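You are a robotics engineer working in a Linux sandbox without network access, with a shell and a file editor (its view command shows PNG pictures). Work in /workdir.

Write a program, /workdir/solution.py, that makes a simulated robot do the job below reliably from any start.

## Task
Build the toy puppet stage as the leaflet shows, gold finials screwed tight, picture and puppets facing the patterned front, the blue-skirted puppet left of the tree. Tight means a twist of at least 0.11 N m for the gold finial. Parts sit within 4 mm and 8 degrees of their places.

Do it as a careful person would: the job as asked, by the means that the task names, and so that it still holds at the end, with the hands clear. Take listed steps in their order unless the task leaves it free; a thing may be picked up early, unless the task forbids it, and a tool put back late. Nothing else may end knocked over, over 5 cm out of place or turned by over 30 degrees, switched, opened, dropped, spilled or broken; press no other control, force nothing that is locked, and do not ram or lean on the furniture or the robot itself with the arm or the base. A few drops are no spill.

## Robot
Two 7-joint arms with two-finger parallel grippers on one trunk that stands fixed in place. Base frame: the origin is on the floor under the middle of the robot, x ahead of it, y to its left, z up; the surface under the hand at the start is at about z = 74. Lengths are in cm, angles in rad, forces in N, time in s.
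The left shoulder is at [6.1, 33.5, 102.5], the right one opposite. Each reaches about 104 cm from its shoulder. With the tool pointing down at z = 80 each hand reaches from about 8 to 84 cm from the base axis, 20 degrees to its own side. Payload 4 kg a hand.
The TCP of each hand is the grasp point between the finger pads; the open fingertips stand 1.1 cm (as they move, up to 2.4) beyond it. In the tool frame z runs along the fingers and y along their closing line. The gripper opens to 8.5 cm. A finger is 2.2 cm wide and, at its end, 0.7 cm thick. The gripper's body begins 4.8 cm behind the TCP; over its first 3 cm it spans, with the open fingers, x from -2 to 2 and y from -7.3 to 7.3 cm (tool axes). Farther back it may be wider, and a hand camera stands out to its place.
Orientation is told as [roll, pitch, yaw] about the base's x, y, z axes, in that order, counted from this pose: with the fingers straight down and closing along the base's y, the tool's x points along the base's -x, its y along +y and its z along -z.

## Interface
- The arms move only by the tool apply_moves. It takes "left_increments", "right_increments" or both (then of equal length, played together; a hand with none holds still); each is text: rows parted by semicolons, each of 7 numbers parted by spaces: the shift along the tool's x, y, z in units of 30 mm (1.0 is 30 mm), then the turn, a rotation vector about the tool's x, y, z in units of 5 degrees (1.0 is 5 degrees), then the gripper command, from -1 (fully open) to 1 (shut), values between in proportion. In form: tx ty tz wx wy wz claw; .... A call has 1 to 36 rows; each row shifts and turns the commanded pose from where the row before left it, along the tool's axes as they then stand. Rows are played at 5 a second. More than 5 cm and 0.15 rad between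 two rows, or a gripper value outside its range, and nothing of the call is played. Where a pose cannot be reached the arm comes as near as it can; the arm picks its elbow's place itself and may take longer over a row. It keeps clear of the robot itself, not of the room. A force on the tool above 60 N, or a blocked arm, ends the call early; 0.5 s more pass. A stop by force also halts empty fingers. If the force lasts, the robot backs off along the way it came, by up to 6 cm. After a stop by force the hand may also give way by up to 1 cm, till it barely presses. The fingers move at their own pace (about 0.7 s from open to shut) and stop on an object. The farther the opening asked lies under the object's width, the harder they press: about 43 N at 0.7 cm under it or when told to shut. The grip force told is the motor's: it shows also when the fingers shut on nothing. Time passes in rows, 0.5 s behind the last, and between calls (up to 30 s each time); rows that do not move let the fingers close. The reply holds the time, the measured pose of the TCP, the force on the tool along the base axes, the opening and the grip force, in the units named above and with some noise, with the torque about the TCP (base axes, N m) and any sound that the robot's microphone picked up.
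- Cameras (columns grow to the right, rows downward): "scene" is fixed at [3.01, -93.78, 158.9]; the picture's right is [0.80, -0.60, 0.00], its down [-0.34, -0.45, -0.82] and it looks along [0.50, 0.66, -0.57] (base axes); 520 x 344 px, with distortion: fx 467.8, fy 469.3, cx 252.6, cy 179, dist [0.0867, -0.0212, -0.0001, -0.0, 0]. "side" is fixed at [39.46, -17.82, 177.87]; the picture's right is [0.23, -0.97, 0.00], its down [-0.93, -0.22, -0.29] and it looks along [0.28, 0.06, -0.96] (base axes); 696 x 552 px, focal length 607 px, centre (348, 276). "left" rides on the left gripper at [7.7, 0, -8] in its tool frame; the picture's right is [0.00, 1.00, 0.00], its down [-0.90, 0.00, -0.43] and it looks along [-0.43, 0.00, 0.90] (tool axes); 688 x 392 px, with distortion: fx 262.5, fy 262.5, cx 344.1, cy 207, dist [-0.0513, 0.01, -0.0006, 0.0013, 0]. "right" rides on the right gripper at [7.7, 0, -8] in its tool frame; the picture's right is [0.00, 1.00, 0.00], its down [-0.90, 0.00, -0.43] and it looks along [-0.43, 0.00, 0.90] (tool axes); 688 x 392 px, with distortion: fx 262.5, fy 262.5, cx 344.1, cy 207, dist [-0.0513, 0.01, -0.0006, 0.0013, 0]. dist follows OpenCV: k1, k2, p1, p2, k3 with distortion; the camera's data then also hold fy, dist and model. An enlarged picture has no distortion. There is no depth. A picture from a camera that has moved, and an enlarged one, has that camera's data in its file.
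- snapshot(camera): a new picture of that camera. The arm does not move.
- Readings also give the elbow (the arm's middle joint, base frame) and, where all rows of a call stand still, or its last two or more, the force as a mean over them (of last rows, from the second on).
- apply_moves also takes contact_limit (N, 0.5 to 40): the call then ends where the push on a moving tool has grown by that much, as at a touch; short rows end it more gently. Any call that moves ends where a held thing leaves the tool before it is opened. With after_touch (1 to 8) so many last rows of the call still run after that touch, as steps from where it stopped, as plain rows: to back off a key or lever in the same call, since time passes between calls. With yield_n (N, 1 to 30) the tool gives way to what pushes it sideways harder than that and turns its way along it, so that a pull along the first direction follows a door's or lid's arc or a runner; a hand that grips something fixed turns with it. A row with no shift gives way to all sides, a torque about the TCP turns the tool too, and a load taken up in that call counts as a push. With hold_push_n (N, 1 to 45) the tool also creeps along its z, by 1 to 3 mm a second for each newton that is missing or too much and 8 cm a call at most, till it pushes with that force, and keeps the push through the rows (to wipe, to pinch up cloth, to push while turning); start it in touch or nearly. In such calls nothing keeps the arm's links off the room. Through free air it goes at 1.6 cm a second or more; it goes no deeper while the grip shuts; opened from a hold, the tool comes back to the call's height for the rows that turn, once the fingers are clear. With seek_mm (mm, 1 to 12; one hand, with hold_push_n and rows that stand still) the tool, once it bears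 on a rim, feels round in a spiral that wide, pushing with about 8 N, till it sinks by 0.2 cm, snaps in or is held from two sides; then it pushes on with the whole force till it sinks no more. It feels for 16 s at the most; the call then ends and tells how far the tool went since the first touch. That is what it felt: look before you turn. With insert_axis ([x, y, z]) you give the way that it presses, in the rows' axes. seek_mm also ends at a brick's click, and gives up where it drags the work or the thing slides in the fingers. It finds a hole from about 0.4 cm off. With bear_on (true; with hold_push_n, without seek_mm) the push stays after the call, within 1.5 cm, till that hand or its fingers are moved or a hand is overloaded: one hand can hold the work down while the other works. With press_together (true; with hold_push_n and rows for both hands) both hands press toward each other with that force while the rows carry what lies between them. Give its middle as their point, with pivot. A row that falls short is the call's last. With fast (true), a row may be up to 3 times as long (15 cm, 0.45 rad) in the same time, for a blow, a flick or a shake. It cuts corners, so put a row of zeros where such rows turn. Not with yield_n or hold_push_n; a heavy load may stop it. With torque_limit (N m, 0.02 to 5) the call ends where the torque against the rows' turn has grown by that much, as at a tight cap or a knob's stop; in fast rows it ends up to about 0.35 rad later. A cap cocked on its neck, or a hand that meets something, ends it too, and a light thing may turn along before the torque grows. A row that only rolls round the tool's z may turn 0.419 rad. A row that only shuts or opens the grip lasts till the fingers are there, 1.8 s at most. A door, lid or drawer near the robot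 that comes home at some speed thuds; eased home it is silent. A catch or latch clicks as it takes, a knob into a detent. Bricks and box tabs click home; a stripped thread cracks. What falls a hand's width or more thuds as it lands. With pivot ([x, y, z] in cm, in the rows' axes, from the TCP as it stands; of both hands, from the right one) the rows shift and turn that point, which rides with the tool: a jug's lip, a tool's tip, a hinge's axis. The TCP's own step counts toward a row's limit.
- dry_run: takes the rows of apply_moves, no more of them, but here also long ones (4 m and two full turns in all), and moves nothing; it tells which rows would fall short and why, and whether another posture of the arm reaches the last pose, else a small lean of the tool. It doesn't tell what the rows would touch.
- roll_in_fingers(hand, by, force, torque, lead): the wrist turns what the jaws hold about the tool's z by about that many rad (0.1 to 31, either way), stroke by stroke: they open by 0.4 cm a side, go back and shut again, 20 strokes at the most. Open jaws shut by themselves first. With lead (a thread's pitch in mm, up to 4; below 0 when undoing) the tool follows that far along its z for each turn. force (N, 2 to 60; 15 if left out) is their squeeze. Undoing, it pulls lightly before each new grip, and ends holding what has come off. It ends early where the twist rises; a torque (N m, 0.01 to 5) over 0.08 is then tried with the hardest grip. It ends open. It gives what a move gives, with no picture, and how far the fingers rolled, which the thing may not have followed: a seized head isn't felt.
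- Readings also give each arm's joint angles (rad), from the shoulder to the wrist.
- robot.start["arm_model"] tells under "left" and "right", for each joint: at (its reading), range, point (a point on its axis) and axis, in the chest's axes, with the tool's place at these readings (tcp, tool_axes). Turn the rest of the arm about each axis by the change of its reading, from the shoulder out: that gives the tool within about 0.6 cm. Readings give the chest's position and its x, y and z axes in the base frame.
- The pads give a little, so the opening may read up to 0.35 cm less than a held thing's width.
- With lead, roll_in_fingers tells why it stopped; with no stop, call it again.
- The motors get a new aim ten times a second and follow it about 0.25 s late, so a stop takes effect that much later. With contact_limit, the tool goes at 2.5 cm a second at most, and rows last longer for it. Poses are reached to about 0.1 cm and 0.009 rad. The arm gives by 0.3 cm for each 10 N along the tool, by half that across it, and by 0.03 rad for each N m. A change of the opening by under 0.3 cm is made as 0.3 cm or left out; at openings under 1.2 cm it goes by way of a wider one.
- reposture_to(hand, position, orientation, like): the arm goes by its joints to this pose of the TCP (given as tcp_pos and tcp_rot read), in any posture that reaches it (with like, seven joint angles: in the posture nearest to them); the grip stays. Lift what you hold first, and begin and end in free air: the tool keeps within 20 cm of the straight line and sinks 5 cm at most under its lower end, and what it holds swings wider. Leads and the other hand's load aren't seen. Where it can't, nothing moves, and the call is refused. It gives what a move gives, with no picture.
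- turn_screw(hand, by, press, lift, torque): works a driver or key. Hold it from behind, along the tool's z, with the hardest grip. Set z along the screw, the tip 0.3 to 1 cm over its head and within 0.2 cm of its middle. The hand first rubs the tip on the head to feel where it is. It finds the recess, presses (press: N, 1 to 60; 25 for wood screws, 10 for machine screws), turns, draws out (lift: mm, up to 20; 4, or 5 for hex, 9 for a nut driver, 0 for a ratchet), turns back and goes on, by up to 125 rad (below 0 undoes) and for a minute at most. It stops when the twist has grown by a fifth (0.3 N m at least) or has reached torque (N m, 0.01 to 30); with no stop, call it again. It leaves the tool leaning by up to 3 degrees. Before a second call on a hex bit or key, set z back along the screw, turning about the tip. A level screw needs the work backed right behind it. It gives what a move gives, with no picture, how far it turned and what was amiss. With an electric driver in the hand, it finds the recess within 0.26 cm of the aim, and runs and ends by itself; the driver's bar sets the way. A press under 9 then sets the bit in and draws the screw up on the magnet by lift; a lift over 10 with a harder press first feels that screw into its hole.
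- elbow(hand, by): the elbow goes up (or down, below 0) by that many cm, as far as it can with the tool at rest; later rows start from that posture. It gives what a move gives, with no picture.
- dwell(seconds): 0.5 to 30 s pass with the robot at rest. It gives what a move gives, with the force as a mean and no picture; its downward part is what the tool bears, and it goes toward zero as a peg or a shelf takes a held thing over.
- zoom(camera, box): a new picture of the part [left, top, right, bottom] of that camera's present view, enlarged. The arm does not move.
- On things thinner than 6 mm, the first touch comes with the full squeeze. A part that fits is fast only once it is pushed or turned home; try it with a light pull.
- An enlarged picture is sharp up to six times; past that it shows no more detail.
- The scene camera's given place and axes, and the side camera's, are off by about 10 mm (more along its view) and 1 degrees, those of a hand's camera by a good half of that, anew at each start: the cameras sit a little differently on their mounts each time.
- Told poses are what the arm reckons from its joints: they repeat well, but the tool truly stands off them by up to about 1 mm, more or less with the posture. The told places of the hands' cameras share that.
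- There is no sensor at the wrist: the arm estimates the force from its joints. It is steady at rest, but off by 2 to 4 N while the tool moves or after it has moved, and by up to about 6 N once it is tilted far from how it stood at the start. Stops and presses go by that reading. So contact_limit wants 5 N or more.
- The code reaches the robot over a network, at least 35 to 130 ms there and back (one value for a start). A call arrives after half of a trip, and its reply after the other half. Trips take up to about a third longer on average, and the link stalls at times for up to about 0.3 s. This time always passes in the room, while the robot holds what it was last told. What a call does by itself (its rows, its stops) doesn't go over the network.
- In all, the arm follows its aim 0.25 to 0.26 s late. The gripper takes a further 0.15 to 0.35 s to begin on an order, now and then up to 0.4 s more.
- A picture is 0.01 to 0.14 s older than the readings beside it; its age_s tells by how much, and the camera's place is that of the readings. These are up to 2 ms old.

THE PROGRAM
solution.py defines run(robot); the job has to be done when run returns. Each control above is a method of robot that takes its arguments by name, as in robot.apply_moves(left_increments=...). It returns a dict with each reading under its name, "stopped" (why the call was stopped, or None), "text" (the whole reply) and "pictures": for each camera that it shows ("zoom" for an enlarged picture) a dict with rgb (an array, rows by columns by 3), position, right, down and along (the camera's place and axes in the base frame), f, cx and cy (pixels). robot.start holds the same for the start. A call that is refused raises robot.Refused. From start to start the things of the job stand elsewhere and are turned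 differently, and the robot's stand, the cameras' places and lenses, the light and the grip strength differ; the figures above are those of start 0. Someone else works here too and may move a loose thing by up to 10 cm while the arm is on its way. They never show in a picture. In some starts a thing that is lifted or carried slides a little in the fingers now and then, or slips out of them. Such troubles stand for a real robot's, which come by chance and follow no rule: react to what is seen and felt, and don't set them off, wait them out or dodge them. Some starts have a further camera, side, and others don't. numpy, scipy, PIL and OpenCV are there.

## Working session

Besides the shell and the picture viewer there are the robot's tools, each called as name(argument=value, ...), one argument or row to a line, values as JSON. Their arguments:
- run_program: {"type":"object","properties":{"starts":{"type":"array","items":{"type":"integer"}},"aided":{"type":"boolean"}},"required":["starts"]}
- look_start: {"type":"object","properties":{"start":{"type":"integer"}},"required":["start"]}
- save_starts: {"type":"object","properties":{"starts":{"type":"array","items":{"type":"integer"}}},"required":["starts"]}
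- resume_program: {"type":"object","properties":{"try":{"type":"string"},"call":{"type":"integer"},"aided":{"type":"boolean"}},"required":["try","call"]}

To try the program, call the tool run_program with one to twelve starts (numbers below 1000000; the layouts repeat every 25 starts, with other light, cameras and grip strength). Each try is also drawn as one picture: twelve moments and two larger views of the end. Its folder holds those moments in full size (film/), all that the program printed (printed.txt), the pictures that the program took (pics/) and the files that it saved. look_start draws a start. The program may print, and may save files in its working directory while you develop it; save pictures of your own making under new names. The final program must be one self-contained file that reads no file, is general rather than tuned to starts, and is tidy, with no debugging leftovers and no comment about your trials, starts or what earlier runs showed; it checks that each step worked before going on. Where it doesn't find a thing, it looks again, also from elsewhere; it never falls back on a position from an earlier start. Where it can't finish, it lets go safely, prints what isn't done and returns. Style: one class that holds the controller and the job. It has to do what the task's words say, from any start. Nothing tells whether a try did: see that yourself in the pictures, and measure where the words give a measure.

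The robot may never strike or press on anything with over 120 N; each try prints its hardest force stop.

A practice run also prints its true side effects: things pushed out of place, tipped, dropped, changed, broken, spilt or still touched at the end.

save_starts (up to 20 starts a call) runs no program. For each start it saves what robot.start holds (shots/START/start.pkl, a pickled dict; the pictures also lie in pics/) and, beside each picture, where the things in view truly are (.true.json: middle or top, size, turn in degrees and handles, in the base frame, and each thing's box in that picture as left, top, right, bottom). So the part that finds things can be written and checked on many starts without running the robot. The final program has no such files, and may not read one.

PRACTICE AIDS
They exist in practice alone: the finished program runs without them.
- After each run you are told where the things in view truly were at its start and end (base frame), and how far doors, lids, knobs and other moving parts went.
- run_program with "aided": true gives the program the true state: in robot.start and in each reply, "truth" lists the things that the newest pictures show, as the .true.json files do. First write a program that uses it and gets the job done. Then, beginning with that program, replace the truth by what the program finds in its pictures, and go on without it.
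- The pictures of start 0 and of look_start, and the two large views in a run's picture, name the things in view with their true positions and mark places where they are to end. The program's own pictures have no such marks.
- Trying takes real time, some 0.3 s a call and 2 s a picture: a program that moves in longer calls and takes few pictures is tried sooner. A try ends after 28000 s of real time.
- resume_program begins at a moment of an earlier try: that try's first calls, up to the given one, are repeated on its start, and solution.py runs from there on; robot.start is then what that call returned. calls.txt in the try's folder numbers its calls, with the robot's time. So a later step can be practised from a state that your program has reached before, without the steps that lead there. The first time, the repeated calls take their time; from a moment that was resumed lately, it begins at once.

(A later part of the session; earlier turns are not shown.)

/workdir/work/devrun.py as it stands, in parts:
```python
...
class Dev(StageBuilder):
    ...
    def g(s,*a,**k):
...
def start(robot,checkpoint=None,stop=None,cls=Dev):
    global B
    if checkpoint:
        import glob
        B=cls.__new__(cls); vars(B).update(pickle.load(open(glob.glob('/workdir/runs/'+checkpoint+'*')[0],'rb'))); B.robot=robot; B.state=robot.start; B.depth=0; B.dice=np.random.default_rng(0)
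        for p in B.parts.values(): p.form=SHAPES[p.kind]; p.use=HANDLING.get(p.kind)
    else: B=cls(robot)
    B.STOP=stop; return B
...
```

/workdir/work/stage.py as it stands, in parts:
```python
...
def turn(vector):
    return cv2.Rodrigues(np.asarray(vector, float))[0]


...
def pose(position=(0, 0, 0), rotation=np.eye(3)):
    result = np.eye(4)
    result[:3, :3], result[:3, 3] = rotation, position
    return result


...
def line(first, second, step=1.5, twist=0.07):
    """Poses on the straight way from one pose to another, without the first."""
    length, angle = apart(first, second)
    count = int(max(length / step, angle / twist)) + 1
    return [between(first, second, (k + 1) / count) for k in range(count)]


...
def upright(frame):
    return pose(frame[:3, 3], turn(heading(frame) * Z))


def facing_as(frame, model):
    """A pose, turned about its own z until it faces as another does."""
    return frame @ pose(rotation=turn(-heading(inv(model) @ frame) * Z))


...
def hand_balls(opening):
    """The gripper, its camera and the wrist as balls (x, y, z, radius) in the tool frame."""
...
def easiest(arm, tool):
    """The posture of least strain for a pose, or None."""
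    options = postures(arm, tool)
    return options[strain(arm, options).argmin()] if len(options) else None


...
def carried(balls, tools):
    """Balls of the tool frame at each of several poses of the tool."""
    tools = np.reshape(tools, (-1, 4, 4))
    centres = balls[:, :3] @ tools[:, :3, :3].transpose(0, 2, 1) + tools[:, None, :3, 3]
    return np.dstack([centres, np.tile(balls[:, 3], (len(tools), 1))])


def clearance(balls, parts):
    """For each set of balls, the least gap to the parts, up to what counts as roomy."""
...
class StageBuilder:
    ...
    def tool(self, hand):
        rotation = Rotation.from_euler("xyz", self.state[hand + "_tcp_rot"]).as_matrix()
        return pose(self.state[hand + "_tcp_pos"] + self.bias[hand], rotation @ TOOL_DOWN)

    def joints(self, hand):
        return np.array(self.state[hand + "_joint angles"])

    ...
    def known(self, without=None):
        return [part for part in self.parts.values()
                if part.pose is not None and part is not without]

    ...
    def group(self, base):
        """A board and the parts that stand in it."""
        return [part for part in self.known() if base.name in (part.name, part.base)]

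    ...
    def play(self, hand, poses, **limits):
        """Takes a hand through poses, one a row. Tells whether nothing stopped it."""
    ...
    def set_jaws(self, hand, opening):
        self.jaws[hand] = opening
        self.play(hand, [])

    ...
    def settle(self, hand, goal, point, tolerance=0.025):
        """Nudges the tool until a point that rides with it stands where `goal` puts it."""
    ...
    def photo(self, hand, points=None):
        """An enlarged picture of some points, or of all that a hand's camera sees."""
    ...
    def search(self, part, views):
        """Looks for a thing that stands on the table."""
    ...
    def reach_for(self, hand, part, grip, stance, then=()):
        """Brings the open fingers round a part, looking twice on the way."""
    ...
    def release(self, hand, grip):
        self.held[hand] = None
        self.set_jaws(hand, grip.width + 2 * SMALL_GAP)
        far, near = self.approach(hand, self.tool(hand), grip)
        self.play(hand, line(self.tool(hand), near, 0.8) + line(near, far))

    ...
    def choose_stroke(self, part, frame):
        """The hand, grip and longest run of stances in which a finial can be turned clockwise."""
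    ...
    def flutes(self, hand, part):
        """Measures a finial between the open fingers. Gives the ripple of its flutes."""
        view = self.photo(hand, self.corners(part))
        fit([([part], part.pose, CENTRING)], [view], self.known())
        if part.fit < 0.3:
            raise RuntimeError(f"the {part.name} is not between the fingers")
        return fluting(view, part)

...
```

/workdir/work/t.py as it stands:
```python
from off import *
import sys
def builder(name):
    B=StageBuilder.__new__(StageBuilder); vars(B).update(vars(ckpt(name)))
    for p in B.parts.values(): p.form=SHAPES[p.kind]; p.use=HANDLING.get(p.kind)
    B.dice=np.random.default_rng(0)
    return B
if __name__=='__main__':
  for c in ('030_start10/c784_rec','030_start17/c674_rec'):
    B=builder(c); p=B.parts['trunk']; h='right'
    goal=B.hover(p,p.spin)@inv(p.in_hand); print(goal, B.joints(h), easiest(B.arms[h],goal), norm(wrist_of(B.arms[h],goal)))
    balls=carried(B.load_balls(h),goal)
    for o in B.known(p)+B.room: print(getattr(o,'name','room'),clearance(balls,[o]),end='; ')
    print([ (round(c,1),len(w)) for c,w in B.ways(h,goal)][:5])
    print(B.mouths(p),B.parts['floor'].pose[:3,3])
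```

resume_program(
  try="040_start419",
  call=656,
  aided=true,
)

```text
start 419: the program ran to its end; ended at 1084 s after 63 calls; force stops 0; side effects: none; picture: runs/044_start419/film.png
truly, at the start (base frame, cm): stage floor middle [67.5, -11.0, 75.2], turned -99.0 degrees; grooved stage post middle [85.3, 18.7, 84.2], turned -128.0 degrees; black trestle middle [77.5, 24.9, 77.4], turned -128.0 degrees; grooved stage post middle [79.1, 10.8, 84.2], turned 52.0 degrees; black trestle middle [71.3, 17.0, 77.4], turned -128.0 degrees; painted backdrop middle [68.2, -43.7, 81.8], turned -95.0 degrees; carved gable middle [57.1, 0.3, 76.7], turned -111.0 degrees; green banana trunk middle [47.3, -30.9, 75.4], turned -106.0 degrees; blue-skirted little puppet middle [56.9, -50.7, 79.7], turned -95.0 degrees; leaf-shaped tree middle [58.3, -33.8, 80.0], turned -95.0 degrees; red-faced little puppet middle [57.5, -42.2, 79.7], turned -95.0 degrees; gold finial middle [64.3, 29.0, 75.5], turned -73.0 degrees; gold finial middle [56.4, 23.2, 75.5], turned -91.0 degrees; figure holder middle [62.2, -43.1, 75.1], turned -95.0 degrees
truly, at the end (base frame, cm): stage floor middle [67.6, -11.0, 75.2], turned -99.0 degrees; grooved stage post middle [73.8, 0.6, 84.5], turned -103.0 degrees; black trestle middle [77.5, 24.9, 77.4], turned -128.0 degrees; grooved stage post middle [69.7, -24.0, 84.5], turned 77.0 degrees; black trestle middle [71.3, 17.0, 77.4], turned -128.0 degrees; painted backdrop middle [71.7, -11.7, 83.8], turned -99.0 degrees; carved gable middle [71.7, -11.7, 94.1], turned -99.0 degrees; green banana trunk middle [47.3, -30.9, 75.4], turned -106.0 degrees; blue-skirted little puppet middle [56.9, -50.7, 79.7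], turned -95.0 degrees; leaf-shaped tree middle [58.3, -33.8, 80.0], turned -95.0 degrees; red-faced little puppet middle [57.5, -42.2, 79.7], turned -95.0 degrees; gold finial middle [73.8, 0.6, 94.4], turned -69.0 degrees; gold finial middle [69.7, -24.1, 94.4], turned 121.0 degrees; stage leaflet middle [93.1, -12.7, 87.3], turned -95.0 degrees; figure holder middle [62.2, -43.1, 75.1], turned -95.0 degrees
left finial shut 1.48 2.0 [-0.5, -0.6, -0.7]
   0 dz -0.11 [-0.4, -0.4, -0.4] 1.79 None
   1 dz -0.15 [-0.3, -0.1, 1.2] 1.85 None
   2 dz -0.19 [-0.7, -0.1, 2.9] 1.89 None
   3 dz -0.22 [-1.2, -0.2, 4.5] 1.92 None
   4 dz -0.24 [-0.8, -0.3, 5.2] 1.92 None
   5 dz -0.29 [-0.7, -0.6, 5.9] 1.96 None
   6 dz -0.34 [-1.2, 0.0, 7.4] 2.0 None
   7 dz -0.40 [-1.1, -0.3, 7.6] 2.04 None
   dwell dz -0.41 [-1.0, -0.2, 7.5]
   open dz -0.32 [0.1, -0.3, -1.6]
left finial shut 2.52 20.7 [-0.7, -3.6, -0.9]
   0 dz 0.00 [-0.5, -2.7, 0.8] 2.52 None
   1 dz 0.00 [-0.7, -2.4, 3.0] 2.52 None
   2 dz -0.01 [-0.8, -2.2, 4.1] 2.52 None
   3 dz -0.01 [-1.2, -2.3, 5.9] 2.52 None
   4 dz -0.03 [-1.2, -1.5, 7.3] 2.52 None
   5 dz -0.03 [-1.3, -1.7, 8.3] 2.52 None
   6 dz -0.04 [-1.2, -1.7, 9.3] 2.52 None
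   7 dz -0.04 [-1.4, -1.6, 11.0] 2.52 None
   dwell dz -0.04 [-1.4, -1.7, 10.9]
   open dz -0.04 [0.1, -0.6, -0.7]
right finial shut 2.52 20.5 [-1.2, -0.6, 0.1]
   0 dz 0.00 [-1.2, -0.9, 2.1] 2.52 None
   1 dz 0.00 [-1.2, -0.9, 4.9] 2.52 None
   2 dz 0.00 [-0.7, -1.0, 6.6] 2.52 None
   3 dz -0.01 [-1.0, -1.0, 8.6] 2.52 None
   4 dz -0.01 [-0.8, -1.3, 9.9] 2.52 None
   5 dz -0.12 [-1.5, -1.4, 11.9] 2.52 None
   6 dz -0.18 [-1.5, -1.5, 11.9] 2.52 None
   7 dz -0.34 [-1.7, -1.8, 12.2] 2.52 None
   dwell dz -0.37 [-1.7, -1.8, 12.0]
   open dz -0.38 [-1.4, -1.1, 0.8]
right finial shut 2.52 20.0 [-1.9, 0.4, -0.2]
   0 dz 0.00 [-2.0, 0.4, 1.5] 2.52 None
   1 dz 0.00 [-2.3, 0.2, 4.4] 2.52 None
   2 dz 0.00 [-2.4, 0.2, 5.5] 2.52 None
   3 dz 0.00 [-2.6, -0.1, 7.8] 2.52 None
   4 dz -0.01 [-2.3, -0.7, 9.3] 2.52 None
   5 dz -0.09 [-2.7, -1.1, 10.4] 2.52 None
   6 dz -0.14 [-2.7, -1.2, 11.0] 2.52 None
   7 dz -0.28 [-2.5, -0.6, 12.0] 2.52 None
   dwell dz -0.28 [-2.6, -0.5, 11.7]
   open dz -0.28 [-1.9, 0.2, 0.7]
```

```bash
cd /workdir/work; cat > t14.py <<'EOF'
from off import *
import re
for d in sorted(glob.glob('/workdir/runs/040_start4*'))[1:]:
  for name,y in(('right',-24),('left',.6)):
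    n0=int(re.search(r'/c(\d+)_',glob.glob(d+'/c*install_%s_finial*'%name)[-1]).group(1)); n1=int(re.search(r'/c(\d+)_',glob.glob(d+'/c*screw_%s_finial*'%name)[0]).group(1))
    out=[]
    for f in sorted(glob.glob(d+'/views/f*')):
        n=int(re.search(r'/f(\d+)_',f).group(1))
        if n0<n<n1+32:
            r=pickle.load(open(f,'rb'))
            for t in r['truth'] or []:
                if t['name']=='gold finial' and t['centre'][2]>94 and abs(t['centre'][1]-y)<2: out.append('%s %.1f/%.0f'%(r['who'][:2],t['centre'][2],t['yaw']))
    print(d[-3:],name[0],' '.join(out[:9]))
EOF
python t14.py
```

```text
413 r me 99.0/143 me 96.0/143 me 95.1/143 me 94.9/143 ch 94.9/142 sp 94.9/142 sp 94.9/142 fl 94.9/142 fl 94.9/-98
413 l me 98.5/-74 me 96.0/-75 me 95.0/-75 me 94.9/-74 ch 94.9/-74 sp 94.9/-74 sp 94.9/-74 fl 94.9/-74 fl 94.9/166
414 r me 98.8/164 me 96.0/164 me 95.1/164 me 94.9/164 ch 94.9/164 sp 94.9/164 sp 94.9/164 fl 94.9/164 fl 94.9/-77
414 l me 98.6/-116 me 95.9/-116 me 95.1/-116 me 94.9/-116 ch 94.9/-116 sp 94.9/-116 sp 94.9/-116 fl 94.9/-116 fl 94.9/126
415 r me 98.6/87 me 95.9/87 me 95.1/87 me 94.9/88 ch 94.9/88 sp 94.9/88 sp 94.9/88 fl 94.9/88 fl 94.9/-153
415 l me 98.5/180 me 96.0/180 me 95.1/180 me 94.9/179 ch 94.9/180 sp 94.9/180 sp 94.9/180 fl 94.9/180 fl 94.9/60
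416 r me 98.8/66 me 95.9/66 me 95.1/66 me 94.9/66 ch 94.9/66 sp 94.9/66 sp 94.9/66 fl 94.9/66 fl 94.9/-174
416 l me 98.7/128 me 96.0/128 me 95.0/128 me 94.9/128 ch 94.9/128 sp 94.9/128 sp 94.9/128 fl 94.9/128 fl 94.9/8
417 r me 98.6/-68 me 95.9/-68 me 95.6/-68 me 96.0/-68 me 95.1/-68 me 94.9/-68 ch 94.9/-68 sp 94.9/-68 sp 94.9/-68
417 l me 98.7/-41 me 95.9/-41 me 95.0/-41 me 94.9/-41 ch 94.9/-41 sp 94.9/-41 sp 94.9/-41 fl 94.9/-41 fl 94.9/-162
418 r me 98.6/147 me 95.9/148 me 95.1/148 me 94.9/148 ch 94.9/148 sp 94.9/148 sp 94.9/148 fl 94.9/148 fl 94.9/-92
418 l me 98.8/-141 me 95.8/-141 me 95.1/-141 me 94.9/-142 ch 94.9/-142 sp 94.9/-142 sp 94.9/-142 fl 94.9/-142 fl 94.9/97
419 r me 98.5/156 me 95.9/156 me 95.1/156 me 94.9/156 ch 94.9/156 sp 94.9/156 sp 94.9/156 fl 94.9/156 fl 94.9/-85
419 l me 98.3/-51 me 96.0/-51 me 95.0/-51 me 94.9/-51 ch 94.9/-51 sp 94.9/-51 sp 94.9/-51 fl 94.9/-51 fl 94.9/-170
420 r me 98.5/140 me 95.9/141 me 95.0/140 me 94.9/140 ch 94.9/140 sp 94.9/140 sp 94.9/140 fl 94.9/140 fl 94.9/-100
420 l me 98.5/-36 me 96.0/-36 me 95.1/-36 me 94.9/-37 ch 94.9/-36 sp 94.9/-36 sp 94.9/-36 fl 94.9/-36 fl 94.9/-157
421 r me 98.8/-76 me 95.9/-76 me 95.1/-76 me 94.9/-76 ch 94.9/-76 sp 94.9/-76 sp 94.9/-76 fl 94.9/-76 fl 94.9/43
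421 l me 98.6/-54 me 96.0/-54 me 95.0/-54 me 94.9/-53 ch 94.9/-53 sp 94.9/-53 sp 94.9/-53 fl 94.9/-53 fl 94.9/-173
422 r me 98.5/-20 me 95.9/-21 me 95.0/-21 me 94.9/-21 ch 94.9/-21 sp 94.9/-21 sp 94.9/-21 fl 94.9/-21 fl 94.9/99
422 l me 98.4/-43 me 96.0/-44 me 95.0/-44 me 94.9/-43 ch 94.9/-43 sp 94.9/-43 sp 94.9/-43 fl 94.9/-43 fl 94.9/-163
423 r me 98.5/6 me 96.0/6 me 95.0/6 me 94.9/6 ch 94.9/6 sp 94.9/6 sp 94.9/6 fl 94.9/6 fl 94.9/126
423 l me 98.6/-129 me 96.0/-129 me 95.1/-129 me 94.9/-129 ch 94.9/-129 sp 94.9/-129 sp 94.9/-129 fl 94.9/-129 fl 94.9/110
```

```bash
cd /workdir; cat >> work/x_torque.py <<'EOF'
def tilts(robot,ck,plan):
    b=start(robot,checkpoint=ck); floor=b.parts['floor']
    b.jaws['left']=3.9; b.release('left',HANDLING['finial'].grips[0])
    part=b.parts['right finial']; hand='right'; arm=b.arms[hand]
    _,grip,stances=b.choose_stroke(part,upright(floor.pose@part.seat))
    part.pose=upright(facing_as(part.pose,floor.pose@part.seat)); part.pose[2,3]=(floor.pose@part.seat)[2,3]; part.turned=THREAD
    # stance in which a tilted hand leans toward the shoulder
    G={t:next(g for g in part.use.grips if abs(np.arccos(-g.pose[2,2])-np.radians(t))<.02 and g.pose[1,1]>.9 and g.pose[0,2]>=-1e-6) for t in(0,15,30,40)}
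    mid=pose(rotation=turn(np.radians(17)*Z))
    b.reach_for(hand,part,G[0],mid); part.pose=upright(part.pose); b.flutes(hand,part)
    at=lambda deg,t:part.pose@mid@pose(rotation=turn(np.radians(deg)*Z))@G[t].pose
    def yaw():
        b.photo(hand); T=b.truth
        return [t['yaw'] for t in T if t['name']=='gold finial' and norm(np.subtract(t['centre'],part.pose[:3,3]))<3][0]
    def go(T): b.play(hand,line(b.tool(hand),T,1.5,.13))
    def stroke(a,c,t):
        go(at(a,t)); b.settle(hand,at(a,t),part.pose[:3,3],0.07); b.set_jaws(hand,1.7)
        b.play(hand,[at(d,t) for d in np.linspace(a,c,int(abs(c-a)/8)+1)[1:]]); F=b.state[hand+'_ft_force']; b.set_jaws(hand,3.5); return F
    for t in plan:
        y0=yaw()
        for k in range(5):
            stroke(-24,24,0); y=yaw()
            if (y-y0)%360>20 and (y-y0)%360<180: break
        out=[]
        for a,c in((32,-32),(12,-12),(12,-12)):
            F=stroke(a,c,t); out.append((yaw()-156+180)%360-180)
        print('tilt',t,'loosened in',k+1,'to',(y-156+180)%360-180,'then',out,F); b.flutes(hand,part)
EOF
cat > solution.py <<'EOF'
import sys; sys.path.insert(0,'/workdir/work')
from x_torque import *
def run(robot):
    tilts(robot,'040_start419/c520_screw',[30,0,30,0,15])
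EOF
```

```text
(no output)
```

resume_program(
  try="040_start419",
  call=656,
  aided=true,
)

```text
start 419: the program crashed; ended at 1033 s after 17 calls; force stops 0; side effects: none; picture: runs/045_start419/film.png
truly, at the start (base frame, cm): stage floor middle [67.5, -11.0, 75.2], turned -99.0 degrees; grooved stage post middle [85.3, 18.7, 84.2], turned -128.0 degrees; black trestle middle [77.5, 24.9, 77.4], turned -128.0 degrees; grooved stage post middle [79.1, 10.8, 84.2], turned 52.0 degrees; black trestle middle [71.3, 17.0, 77.4], turned -128.0 degrees; painted backdrop middle [68.2, -43.7, 81.8], turned -95.0 degrees; carved gable middle [57.1, 0.3, 76.7], turned -111.0 degrees; green banana trunk middle [47.3, -30.9, 75.4], turned -106.0 degrees; blue-skirted little puppet middle [56.9, -50.7, 79.7], turned -95.0 degrees; leaf-shaped tree middle [58.3, -33.8, 80.0], turned -95.0 degrees; red-faced little puppet middle [57.5, -42.2, 79.7], turned -95.0 degrees; gold finial middle [64.3, 29.0, 75.5], turned -73.0 degrees; gold finial middle [56.4, 23.2, 75.5], turned -91.0 degrees; figure holder middle [62.2, -43.1, 75.1], turned -95.0 degrees
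truly, at the end (base frame, cm): stage floor middle [67.6, -11.0, 75.2], turned -99.0 degrees; grooved stage post middle [73.7, 0.6, 84.5], turned -103.0 degrees; black trestle middle [77.5, 24.9, 77.4], turned -128.0 degrees; grooved stage post middle [69.7, -24.0, 84.5], turned 77.0 degrees; black trestle middle [71.3, 17.0, 77.4], turned -128.0 degrees; painted backdrop middle [71.7, -11.7, 83.8], turned -99.0 degrees; carved gable middle [71.7, -11.7, 94.1], turned -99.0 degrees; green banana trunk middle [47.3, -30.9, 75.4], turned -106.0 degrees; blue-skirted little puppet middle [56.9, -50.7, 79.7], turned -95.0 degrees; leaf-shaped tree middle [58.3, -33.8, 80.0], turned -95.0 degrees; red-faced little puppet middle [57.5, -42.2, 79.7], turned -95.0 degrees; gold finial middle [73.7, 0.6, 94.4], turned -70.0 degrees; gold finial middle [69.6, -24.1, 94.4], turned 121.0 degrees; stage leaflet middle [93.1, -12.7, 87.3], turned -95.0 degrees; post holder middle [77.9, 18.2, 75.1], turned -128.0 degrees; figure holder middle [62.2, -43.1, 75.1], turned -95.0 degrees
Traceback (most recent call last):
  File "solution.py", line 4, in run
    tilts(robot,'040_start419/c520_screw',[30,0,30,0,15])
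    ~~~~~^^^^^^^^^^^^^^^^^^^^^^^^^^^^^^^^^^^^^^^^^^^^^^^^
  File "/workdir/work/x_torque.py", line 76, in tilts
    b.reach_for(hand,part,G[0],mid); part.pose=upright(part.pose); b.flutes(hand,part)
    ~~~~~~~~~~~^^^^^^^^^^^^^^^^^^^^
  File "/workdir/work/stage.py", line 1802, in reach_for
    self.travel(hand, [(0, far)], [*line(far, near), *line(near, goal()), *then], not offered)
    ~~~~~~~~~~~^^^^^^^^^^^^^^^^^^^^^^^^^^^^^^^^^^^^^^^^^^^^^^^^^^^^^^^^^^^^^^^^^^^^^^^^^^^^^^^
  File "/workdir/work/stage.py", line 1353, in travel
    raise RuntimeError(f"the {hand} hand has no clear way")
RuntimeError: the right hand has no clear way
```

```bash
cd /workdir/work; cat > t15.py <<'EOF'
from t import *
B=builder('040_start419/c520_screw'); part=B.parts['right finial']; floor=B.parts['floor']; arm=B.arms['right']
part.pose=upright(facing_as(part.pose,floor.pose@part.seat)); part.pose[2,3]=(floor.pose@part.seat)[2,3]
print(B.joints('right'))
for sgn in(1,-1):
  for yaw in(17,40,-10):
    for t in(0,15,30):
        g=next(g for g in part.use.grips if abs(np.arccos(-g.pose[2,2])-np.radians(t))<.02 and sgn*g.pose[1,1]>.9 and g.pose[0,2]>=-1e-6)
        T=[part.pose@pose(rotation=turn(np.radians(yaw+d)*Z))@g.pose for d in(-32,0,32)]
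        print(sgn,yaw,t,easiest(arm,T[1]),clearance(carried(hand_balls(4.9),T),B.known(part)+B.room))
EOF
python t15.py
```

```text
[-0.337  1.063 -0.604  0.688 -0.529  1.454  0.014]
1 17 0 [-0.075  0.958 -0.701  0.739 -2.585 -1.575 -0.243] [0.654 0.655 0.867]
1 17 15 [-0.261  0.782 -0.831  1.224  0.672  1.123  2.71 ] [0.624 0.758 1.168]
1 17 30 [-0.196  0.568 -0.53   1.593  0.578  0.577  2.67 ] [0.643 0.767 1.324]
1 40 0 [ 0.255  0.912  0.357  0.739 -0.28   1.525 -2.625] [0.655 0.697 1.395]
1 40 15 [ 0.195  0.689  0.219  1.19  -0.301  1.058 -2.529] [0.632 1.04  1.378]
1 40 30 [ 0.012  0.554  0.     1.532 -0.432  0.637 -2.325] [0.65  1.272 1.39 ]
1 -10 0 [ 0.081  0.899 -0.179  0.739  0.141  1.512  2.601] [0.684 0.654 0.656]
1 -10 15 [0.208 0.689 0.    1.175 0.155 1.058 2.533] [0.669 0.624 0.821]
1 -10 30 [0.291 0.569 0.    1.504 0.481 0.69  2.196] [0.692 0.644 0.878]
-1 17 0 [ 0.14   0.895  0.     0.739 -0.     1.508 -0.007] [0.654 0.655 0.867]
-1 17 15 [ 0.141  0.663  0.     1.224  0.003  0.993 -0.01 ] [0.624 0.758 1.168]
-1 17 30 [ 0.142  0.52   0.     1.593  0.01   0.505 -0.017] [0.643 0.767 1.324]
-1 40 0 [0.14  0.895 0.    0.739 0.    1.508 0.394] [0.655 0.697 1.395]
-1 40 15 [ 0.083  0.681  0.     1.19  -0.131  1.037  0.505] [0.632 1.04  1.378]
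-1 40 30 [ 0.012  0.554  0.     1.532 -0.432  0.637  0.817] [0.65  1.272 1.39 ]
-1 -10 0 [ 0.14   0.895  0.     0.739 -0.     1.508 -0.479] [0.684 0.654 0.656]
-1 -10 15 [ 0.208  0.689  0.     1.175  0.155  1.058 -0.608] [0.669 0.624 0.821]
-1 -10 30 [ 0.291  0.569  0.     1.504  0.481  0.69  -0.945] [0.692 0.644 0.878]
```

```bash
cd /workdir/work; sed -i 's/and g.pose\[1,1\]>.9 and g.pose\[0,2\]>=-1e-6) for t in(0,15,30,40)/and g.pose[1,1]<-.9 and g.pose[0,2]>=-1e-6) for t in(0,15,30,40)/' x_torque.py
```

```text
(no output)
```

resume_program(
  try="040_start419",
  call=656,
  aided=true,
)

```text
start 419: the program ran to its end; ended at 1177 s after 139 calls; force stops 0; side effects: none; picture: runs/046_start419/film.png
truly, at the start (base frame, cm): stage floor middle [67.5, -11.0, 75.2], turned -99.0 degrees; grooved stage post middle [85.3, 18.7, 84.2], turned -128.0 degrees; black trestle middle [77.5, 24.9, 77.4], turned -128.0 degrees; grooved stage post middle [79.1, 10.8, 84.2], turned 52.0 degrees; black trestle middle [71.3, 17.0, 77.4], turned -128.0 degrees; painted backdrop middle [68.2, -43.7, 81.8], turned -95.0 degrees; carved gable middle [57.1, 0.3, 76.7], turned -111.0 degrees; green banana trunk middle [47.3, -30.9, 75.4], turned -106.0 degrees; blue-skirted little puppet middle [56.9, -50.7, 79.7], turned -95.0 degrees; leaf-shaped tree middle [58.3, -33.8, 80.0], turned -95.0 degrees; red-faced little puppet middle [57.5, -42.2, 79.7], turned -95.0 degrees; gold finial middle [64.3, 29.0, 75.5], turned -73.0 degrees; gold finial middle [56.4, 23.2, 75.5], turned -91.0 degrees; figure holder middle [62.2, -43.1, 75.1], turned -95.0 degrees
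truly, at the end (base frame, cm): stage floor middle [67.6, -11.0, 75.2], turned -99.0 degrees; grooved stage post middle [73.7, 0.6, 84.5], turned -103.0 degrees; black trestle middle [77.5, 24.9, 77.4], turned -128.0 degrees; grooved stage post middle [69.6, -24.0, 84.5], turned 77.0 degrees; black trestle middle [71.3, 17.0, 77.4], turned -128.0 degrees; painted backdrop middle [71.7, -11.7, 83.8], turned -99.0 degrees; carved gable middle [71.6, -11.7, 94.1], turned -99.0 degrees; green banana trunk middle [47.3, -30.9, 75.4], turned -106.0 degrees; blue-skirted little puppet middle [56.9, -50.7, 79.7], turned -95.0 degrees; leaf-shaped tree middle [58.3, -33.8, 80.0], turned -95.0 degrees; red-faced little puppet middle [57.5, -42.2, 79.7], turned -95.0 degrees; gold finial middle [73.7, 0.7, 94.5], turned -69.0 degrees; gold finial middle [69.6, -24.1, 94.4], turned 126.0 degrees; figure holder middle [62.2, -43.1, 75.1], turned -95.0 degrees; stage leaflet middle [93.1, -12.7, 87.3], turned -95.0 degrees; green paint tin middle [96.6, -50.2, 76.5], turned -99.0 degrees
tilt 30 loosened in 3 to 17.0 then [-27.0, -28.0, -30.0] [-1.7, -0.6, 3.0]
tilt 0 loosened in 1 to 18.0 then [-22.0, -27.0, -27.0] [-0.1, -0.1, 0.3]
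tilt 30 loosened in 1 to 18.0 then [-28.0, -28.0, -31.0] [-1.6, -1.7, 2.3]
tilt 0 loosened in 1 to 17.0 then [-27.0, -28.0, -28.0] [0.2, -1.8, -0.3]
tilt 15 loosened in 1 to 18.0 then [-29.0, -30.0, -30.0] [-2.0, -1.7, 1.8]
```

```bash
cd /workdir; ls; ls work work/src; wc -l work/src/*.py; cat work/mk.sh; cat work/full_wrapper.py
```

```text
pics
runs
shots
solution.py
start0
work
work:
R_post.npy
__pycache__
arm.py
cal0.py
cal_start0.npy
dev.py
devrun.py
droptest.py
ed.py
entries.py
fall.py
full_wrapper.py
key.sh
m.png
m0.txt
m1.png
m1.txt
m2.png
m_blue.png
m_fini.png
m_gabl.png
m_post.png
mk.sh
mock.py
mont.py
mount1.pkl
mount12.pkl
mount3.pkl
mount7.pkl
o1.txt
o2.txt
off.py
ov.py
pupdata.pkl
resid.py
side0.png
side12.png
side18.png
side24.png
side6.png
slides.py
src
src_020
src_025
src_029
src_030
src_032
src_036
src_039
stage.py
summ.py
summ.txt
t.py
t1.py
t10.py
t11.py
t12.py
t13.py
t14.py
t15.py
t2.py
t3.py
t4.py
t5.py
t6.py
t7.py
t8.py
t9.py
tight.py
x_torque.py

work/src:
a_geometry.py
b_kit.py
c_seeing.py
d_arm.py
e_plan.py
f_job.py
   215 work/src/a_geometry.py
   124 work/src/b_kit.py
   376 work/src/c_seeing.py
   180 work/src/d_arm.py
   203 work/src/e_plan.py
  1096 work/src/f_job.py
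  2194 total
#!/bin/sh
cd /workdir/work; python - <<'PY'
import glob
open('stage.py','w').write('\n\n'.join(open(f).read().strip('\n')+'\n' for f in sorted(glob.glob('src/*.py'))).replace('\n\n\n    # ----','\n\n    # ----'))
PY
import sys; sys.path.insert(0,'/workdir/work')
from devrun import *
def run(robot):
    b=start(robot)
    guarded(b.build)
```

```bash
cd /workdir; cat work/src/a_geometry.py work/src/b_kit.py
```

```text
"""Builds the toy puppet stage in the order of its leaflet.

Every part is modelled as a few coloured convex pieces. A colour template finds a part in the
hand cameras' pictures and a fit of its outline measures it. While one hand holds a part over
its place, the other looks at both from two sides, so that only their offset has to be right.

Lengths are in cm. Poses are 4 x 4 matrices. A part's x points to its back, y to the left, z up.
"""
import contextlib
import itertools
from types import SimpleNamespace as Record

import cv2
import numpy as np
from numpy.linalg import inv, norm
from scipy.spatial import ConvexHull
from scipy.spatial.transform import Rotation

HANDS = ("left", "right")
OTHER = {"left": "right", "right": "left"}
SIDE = {"left": 1, "right": -1}
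X, Y, Z = np.eye(3)
TOOL_DOWN = np.diag([-1.0, 1.0, -1.0])
TABLE_Z = 74.0


# ---------------------------------------------------------------------------------- poses

def turn(vector):
    return cv2.Rodrigues(np.asarray(vector, float))[0]


def turn_of(matrix):
    sine = (matrix[[2, 0, 1], [1, 2, 0]] - matrix[[1, 2, 0], [2, 0, 1]]) / 2
    cosine = (np.trace(matrix[:3, :3]) - 1) / 2
    if cosine < -0.99:
        return Rotation.from_matrix(matrix[:3, :3]).as_rotvec()
    return unit(sine) * np.arctan2(norm(sine), cosine)


def unit(vectors):
    return vectors / (norm(vectors, axis=-1, keepdims=True) + 1e-12)


def square_to(axis):
    """Two directions at right angles to an axis and to each other."""
    first = np.cross(axis, (0.6, 0.48, 0.64))
    return unit(np.array([first, np.cross(axis, first)]))


def pose(position=(0, 0, 0), rotation=np.eye(3)):
    result = np.eye(4)
    result[:3, :3], result[:3, 3] = rotation, position
    return result


def shifted(frame, offset):
    return pose(offset) @ frame


def place(frame, points):
    return np.asarray(points, float) @ frame[:3, :3].T + frame[:3, 3]


def about(point, vector):
    """The motion that turns by a rotation vector about a point."""
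    rotation = turn(vector)
    return pose(point - rotation @ point, rotation)


def between(first, second, share):
    step = turn_of(first[:3, :3].T @ second[:3, :3])
    return pose(first[:3, 3] + share * (second[:3, 3] - first[:3, 3]),
                first[:3, :3] @ turn(share * step))


def apart(first, second):
    """The distance and the angle between poses."""
    cosine = (np.sum(first[..., :3, :3] * second[..., :3, :3], axis=(-1, -2)) - 1) / 2
    return norm(first[..., :3, 3] - second[..., :3, 3], axis=-1), np.arccos(np.clip(cosine, -1, 1))


def line(first, second, step=1.5, twist=0.07):
    """Poses on the straight way from one pose to another, without the first."""
    length, angle = apart(first, second)
    count = int(max(length / step, angle / twist)) + 1
    return [between(first, second, (k + 1) / count) for k in range(count)]


def heading(frame):
    return np.arctan2(frame[1, 0] - frame[0, 1], frame[0, 0] + frame[1, 1])


def upright(frame):
    return pose(frame[:3, 3], turn(heading(frame) * Z))


def facing_as(frame, model):
    """A pose, turned about its own z until it faces as another does."""
    return frame @ pose(rotation=turn(-heading(inv(model) @ frame) * Z))


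def spaced(reach, step):
    count = int(round(reach / step))
    return np.arange(-count, count + 1) * step


def grid(*axes):
    return np.stack(np.meshgrid(*axes, indexing="ij"), -1).reshape(-1, len(axes)).astype(float)


# --------------------------------------------------------------------------------- shapes

def block(x, y, z):
    """Corners of a box; a single number is a half width."""
    return grid(*[(-side, side) if np.isscalar(side) else side for side in (x, y, z)])


def lathe(profile, squash=1.0, shift=(0, 0, 0), count=16):
    """A body of revolution about z from (radius, height) pairs."""
    angles = np.arange(count) * 2 * np.pi / count
    ring = np.c_[squash * np.cos(angles), np.sin(angles), 0 * angles] * (1 + 3.3 / count ** 2)
    return np.vstack([radius * ring + height * Z for radius, height in profile]) + shift


def plate(x, outline):
    """A prism along x from the (y, z) outline of its left half."""
    return np.array([(depth, side * y, z) for depth in x for y, z in outline for side in (1, -1)])


def limb(start, end, radius):
    ring = lathe([(radius, 0)], count=8)[:, :2] @ square_to(np.subtract(end, start))
    return np.vstack([ring + start, ring + end])


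def piece(colour, points, role="solid", rounding=(0, 0, 0)):
    """A convex piece: a "solid", the mouth of a "hole" in that colour, or a "vague" pattern."""
    return Record(colour=colour, points=points, role=role, rounding=rounding)


def shape(pieces, grain, turns=1, sweep=2 * np.pi):
    """Gathers the faces and edges of a part's pieces. grain is the size of its details; it is
    searched for in so many turns over a sweep of angles."""
    faces, starts, edges = [], [], []
    for index, item in enumerate(pieces):
        hull = ConvexHull(item.points)
        _, distinct = np.unique(hull.equations.round(5) + 0.0, axis=0, return_index=True)
        starts.append(len(faces))
        faces.extend(hull.equations[distinct])
        for one, neighbours in enumerate(hull.neighbors):
            for corner, two in enumerate(neighbours):
                if one < two and norm(hull.equations[one] - hull.equations[two]) > 1e-5:
                    ends = item.points[np.delete(hull.simplices[one], corner)]
                    edges.append(np.r_[ends.ravel(), hull.equations[[one, two]].ravel(), index])
    edges = np.array(edges)
    corners = np.vstack([item.points for item in pieces])
    low, high = corners.min(0), corners.max(0)
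    skin = np.vstack([np.linspace(edge[:3], edge[3:6], int(norm(edge[:3] - edge[3:6]) / 1.2) + 2)
                      for edge in edges])
    return Record(
        skin=skin[np.unique((skin / 0.7).round(), axis=0, return_index=True)[1]],
        faces=np.array(faces), starts=np.array(starts), ends=edges[:, :6].reshape(-1, 2, 3),
        sides=edges[:, 6:14].reshape(-1, 2, 4), owner=edges[:, 14].astype(int),
        colour=np.array([list(COLOURS).index(item.colour) for item in pieces]),
        hole=np.array([item.role == "hole" for item in pieces]),
        vague=np.array([item.role == "vague" for item in pieces]),
        rounding=np.array([item.rounding for item in pieces]),
        low=np.array([item.points.min(0) for item in pieces]),
        high=np.array([item.points.max(0) for item in pieces]),
        corners=corners[ConvexHull(corners).vertices], middle=(low + high) / 2,
        radius=norm(high - low) / 2, grain=grain, yaws=(np.arange(turns) / turns - 0.5) * sweep,
        yaw_step=sweep / turns)


def resting(form, rotation):
    """The pose of a turned shape that rests on the height 0, with its middle over the origin."""
    lowest = ((form.corners - form.middle) @ rotation[2]).min()
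    return pose(-lowest * Z, rotation) @ pose(-form.middle)


def cast(form, origin, rays):
    """How far unit rays go before they meet a shape, and which piece they meet."""
    slope = rays @ form.faces[:, :3].T + 1e-12
    reach = -(form.faces[:, :3] @ origin + form.faces[:, 3]) / slope
    enter = np.maximum.reduceat(np.where(slope < 0, reach, -np.inf), form.starts, axis=1)
    leave = np.minimum.reduceat(np.where(slope > 0, reach, np.inf), form.starts, axis=1)
    enter[(enter > leave) | (enter < 0)] = np.inf
    return enter.min(1), enter.argmin(1)


def distance(form, points):
    """A close lower bound of the points' distances from a shape."""
    heights = points @ form.faces[:, :3].T + form.faces[:, 3]
    by_faces = np.maximum.reduceat(heights, form.starts, axis=1)
    outside = np.maximum(form.low - points[:, None], points[:, None] - form.high)
    by_boxes = norm(np.maximum(outside, 0), axis=2)
    return np.where(by_faces > 0, np.maximum(by_faces, by_boxes), by_faces).min(1)


# log(red / green), log(green / blue) and log(brightness) against the table: means, spreads
COLOURS = {
    "red": ((0.75, 0.08, -0.45), (0.22, 0.18, 0.6)),
    "gold": ((0.17, 0.67, -0.2), (0.08, 0.22, 0.6)),
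    "wood": ((0.12, 0.25, -0.05), (0.055, 0.09, 0.65)),
    "brown": ((0.235, 0.13, -0.45), (0.065, 0.08, 0.55)),
    "umber": ((0.3, 0.33, -0.9), (0.1, 0.15, 0.55)),
    "black": ((0.05, 0.05, -1.2), (0.1, 0.16, 0.35)),
    "green": ((-0.33, 0.28, -0.65), (0.14, 0.13, 0.55)),
    "lime": ((-0.18, 0.37, 0.15), (0.06, 0.14, 0.55)),
    "cream": ((0.0, 0.05, 0.35), (0.04, 0.06, 0.28)),
    "blue": ((-0.14, -0.28, -0.4), (0.09, 0.12, 0.5)),
    "paper": ((-0.06, -0.08, 0.65), (0.06, 0.09, 0.19)),
    "ink": ((0.15, 0.03, -0.65), (0.09, 0.1, 0.35)),
}
TONE, SPREAD = np.array(list(COLOURS.values()), np.float32).transpose(1, 0, 2)
# ------------------------------------------------------------------------------------ kit

FILM = 0.004
ROUND, ROUND_SIDES = (0.13, 0.13, 0.13), (0.13, 0.13, 0)
SIDES = (1, -1)
POST_AT, STUD_AT = (4.2, 12.5), (4.2, 12.56)
TRESTLE_AT = (-3.8, 9.2)
FIGURE_STEP = 5.65
FLUTES, THREAD, PITCH = 10, 6 * 2 * np.pi, 0.08
BOARD_HEIGHT = {"floor": 2.4, "post holder": 2.2, "figure holder": 2.2}


def floor_shape():
    sockets = [block(a, b, (0, 2 * FILM)) + (at[0], side * at[1], 0) for side in SIDES
               for at, a, b in ((POST_AT, 0.65, 0.65), (TRESTLE_AT, 1.05, 0.55))]
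    return shape([piece("umber", block(7, 14.8, (-2.4, 0))),
                  piece("brown", block(7, 14.8, (0, FILM)))]
                 + [piece("brown", mouth, "hole") for mouth in sockets], 1.2, turns=24)


def holder_shape(depth, width):
    return shape([piece("wood", block(depth / 2, width / 2, (-2.2, 0)))], 1.2, turns=24)


def leaflet_shape():
    lean = pose(0.6 * Z, turn(np.radians(29) * Y))
    prints = [block((-FILM, 0), y, z) for y, z in (((-17.3, -2.9), (1.55, 8.35)),
                                                   ((6.7, 13.5), (2.8, 9)))]
    return shape([piece("paper", place(lean, block((0, 0.3), 21, (0, 29.8))))]
                 + [piece("ink", place(lean, patch)) for patch in prints], 1.5, 14, 1.6)


def post_shape():
    bands = [piece("gold", block(1 + FILM, 1 + FILM, z), rounding=ROUND_SIDES)
             for z in ((0.65, 1.85), (13.15, 14.35))]
    stud = piece("gold", lathe([(0.24, 15), (0.24, 17.66), (0.13, 17.8)],
                               shift=(POST_AT[1] - STUD_AT[1]) * Y, count=12))
    diamond = plate((-1 - FILM, 1 + FILM), [(0, -0.52), (0.52, 0), (0, 0.52)])
    diamonds = [piece("gold", diamond + z * Z) for z in 3.1 + 2.2 * np.arange(5)]
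    groove = piece("red", block(0.3, (1, 1 + 2 * FILM), (2, 13)), "hole")
    return shape([piece("red", block(1, 1, (0, 15)), rounding=ROUND),
                  piece("wood", block(0.6, 0.6, (-1.7, 0))), stud, groove, *bands, *diamonds],
                 0.4, turns=36)


def backdrop_shape():
    board = plate((-0.25, 0.25), [(11.75, 0), (12.05, 0.3), (12.05, 14.8)])
    paints = [("red", 11.67, (4, 14.55), "solid"), ("cream", 10.7, (4, 13.6), "solid"),
              ("green", 11.67, (0.27, 4), "solid"), ("green", 11.8, (3.4, 5.3), "vague")]
    return shape([piece("wood", board)]
                 + [piece(colour, block((-0.25 - (k + 1) * FILM, -0.25), y, z), role)
                    for k, (colour, y, z, role) in enumerate(paints)], 0.6, turns=48)


def gable_shape():
    crest = plate((-0.65, 0.65), [(8.6, 1.6), (7.4, 2.25), (0.2, 5.4)])
    holes = [piece("red", block(0.27, 0.27, (1.6, 1.6 + FILM)) + side * STUD_AT[1] * Y, "hole")
             for side in SIDES]
    return shape([piece("red", block(1, 13.7, (0, 1.6)), rounding=ROUND), piece("gold", crest),
                  *holes], 0.6, turns=48)


def finial_shape():
    body = lathe([(0.92, 0), (1.245, 0.33), (1.245, 1.44), (0.1, 2.9)])
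    return shape([piece("gold", body)], 0.3, turns=12)


def trestle_shape():
    horns = [block(sorted((side * 0.95, side * 2.2)), 0.7, (0, 4.2)) for side in SIDES]
    caps = [block(sorted((side * (0.95 - FILM), side * (2.2 + FILM))), 0.7 + FILM,
                  (3.75, 4.2 + FILM)) for side in SIDES]
    return shape([piece("black", block(2.2, 0.7, (0, 2.4)), rounding=ROUND),
                  piece("wood", block(1, 0.5, (-1.7, 0)))]
                 + [piece("black", horn, rounding=ROUND) for horn in horns]
                 + [piece("gold", cap, rounding=ROUND) for cap in caps], 0.35, turns=16)


def trunk_shape():
    angles = np.linspace(-1, 1, 9) * np.arcsin(1.4 / 1.65)
    body = np.array([(side * 1.65 * np.cos(a), y, 1.65 * np.sin(a))
                     for side in SIDES for a in angles for y in (-8.45, 8.45)])
    ends = [piece("wood", block(0.9, sorted((side * 8.45, side * 9.9)), 0.9), rounding=[0.06] * 3)
            for side in SIDES]
    holes = [piece("lime", lathe([(0.34, 1.4), (0.34, 1.4 + FILM)], shift=k * FIGURE_STEP * Y,
                                 count=12), "hole") for k in (-1, 0, 1)]
    return shape([piece("lime", body), *ends, *holes], 0.6, turns=36)


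def pin():
    return piece("gold", lathe([(0.18, -1.77), (0.3, -1.6), (0.3, 0)], count=12))


def puppet_shape(skirt, skin):
    pairs = []
    for side in SIDES:
        elbow = (0, side * 1.55, 3.17)
        pairs += [piece(skin, limb((0, side, 4.7), elbow, 0.27)),
                  piece("gold", limb(elbow, (-0.97, side * 0.77, 2.78), 0.18)),
                  piece("gold", limb((0.25, side * 0.6, 5.9), (0.25, side * 0.6, 6.9), 0.28))]
    return shape([piece(skirt, lathe([(1.33, 0), (0.86, 2.85)], count=12)),
                  piece("gold", lathe([(0.83, 2.85), (0.83, 3.25)], count=12)),
                  piece("black", lathe([(0.8, 3.25), (1, 4.4), (0.55, 4.9)], 0.78, count=12)),
                  piece(skin, lathe([(0.45, 4.9), (0.76, 5.9), (0.76, 6.9)], 1.1, -0.05 * X, 12)),
                  piece(skin, limb((-0.75, 0, 6.6), (-1.2, 0, 6.1), 0.15)),
                  piece("black", lathe([(0.35, 5.6), (0.72, 6.2), (0.72, 6.9)], 1, 0.38 * X, 12)),
                  piece("gold", lathe([(0.92, 6.9), (0.85, 7.7), (0.2, 8.8)], count=12)),
                  pin(), *pairs], 0.35, turns=24)


def tree_shape():
    rim = [(1.7, 0), (2.8, 2.7), (2.6, 4.2), (0.85, 8.0), (0.02, 9.4)]
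    leaf = [(1.47, 0.25), (2.42, 2.8), (2.27, 4.1), (0.6, 7.9), (0.02, 8.9)]
    return shape([piece("gold", plate((-0.3, 0.3), rim)),
                  piece("green", plate((-0.3 - FILM, 0.3 + FILM), leaf)), pin()], 0.4, turns=24)


SHAPES = {
    "floor": floor_shape(), "post holder": holder_shape(16, 17),
    "figure holder": holder_shape(15.5, 26), "leaflet": leaflet_shape(),
    "post": post_shape(), "backdrop": backdrop_shape(),
    "gable": gable_shape(), "finial": finial_shape(), "trestle": trestle_shape(),
    "trunk": trunk_shape(), "tree": tree_shape(), "blue puppet": puppet_shape("blue", "cream"),
    "red puppet": puppet_shape("brown", "red"),
}
```

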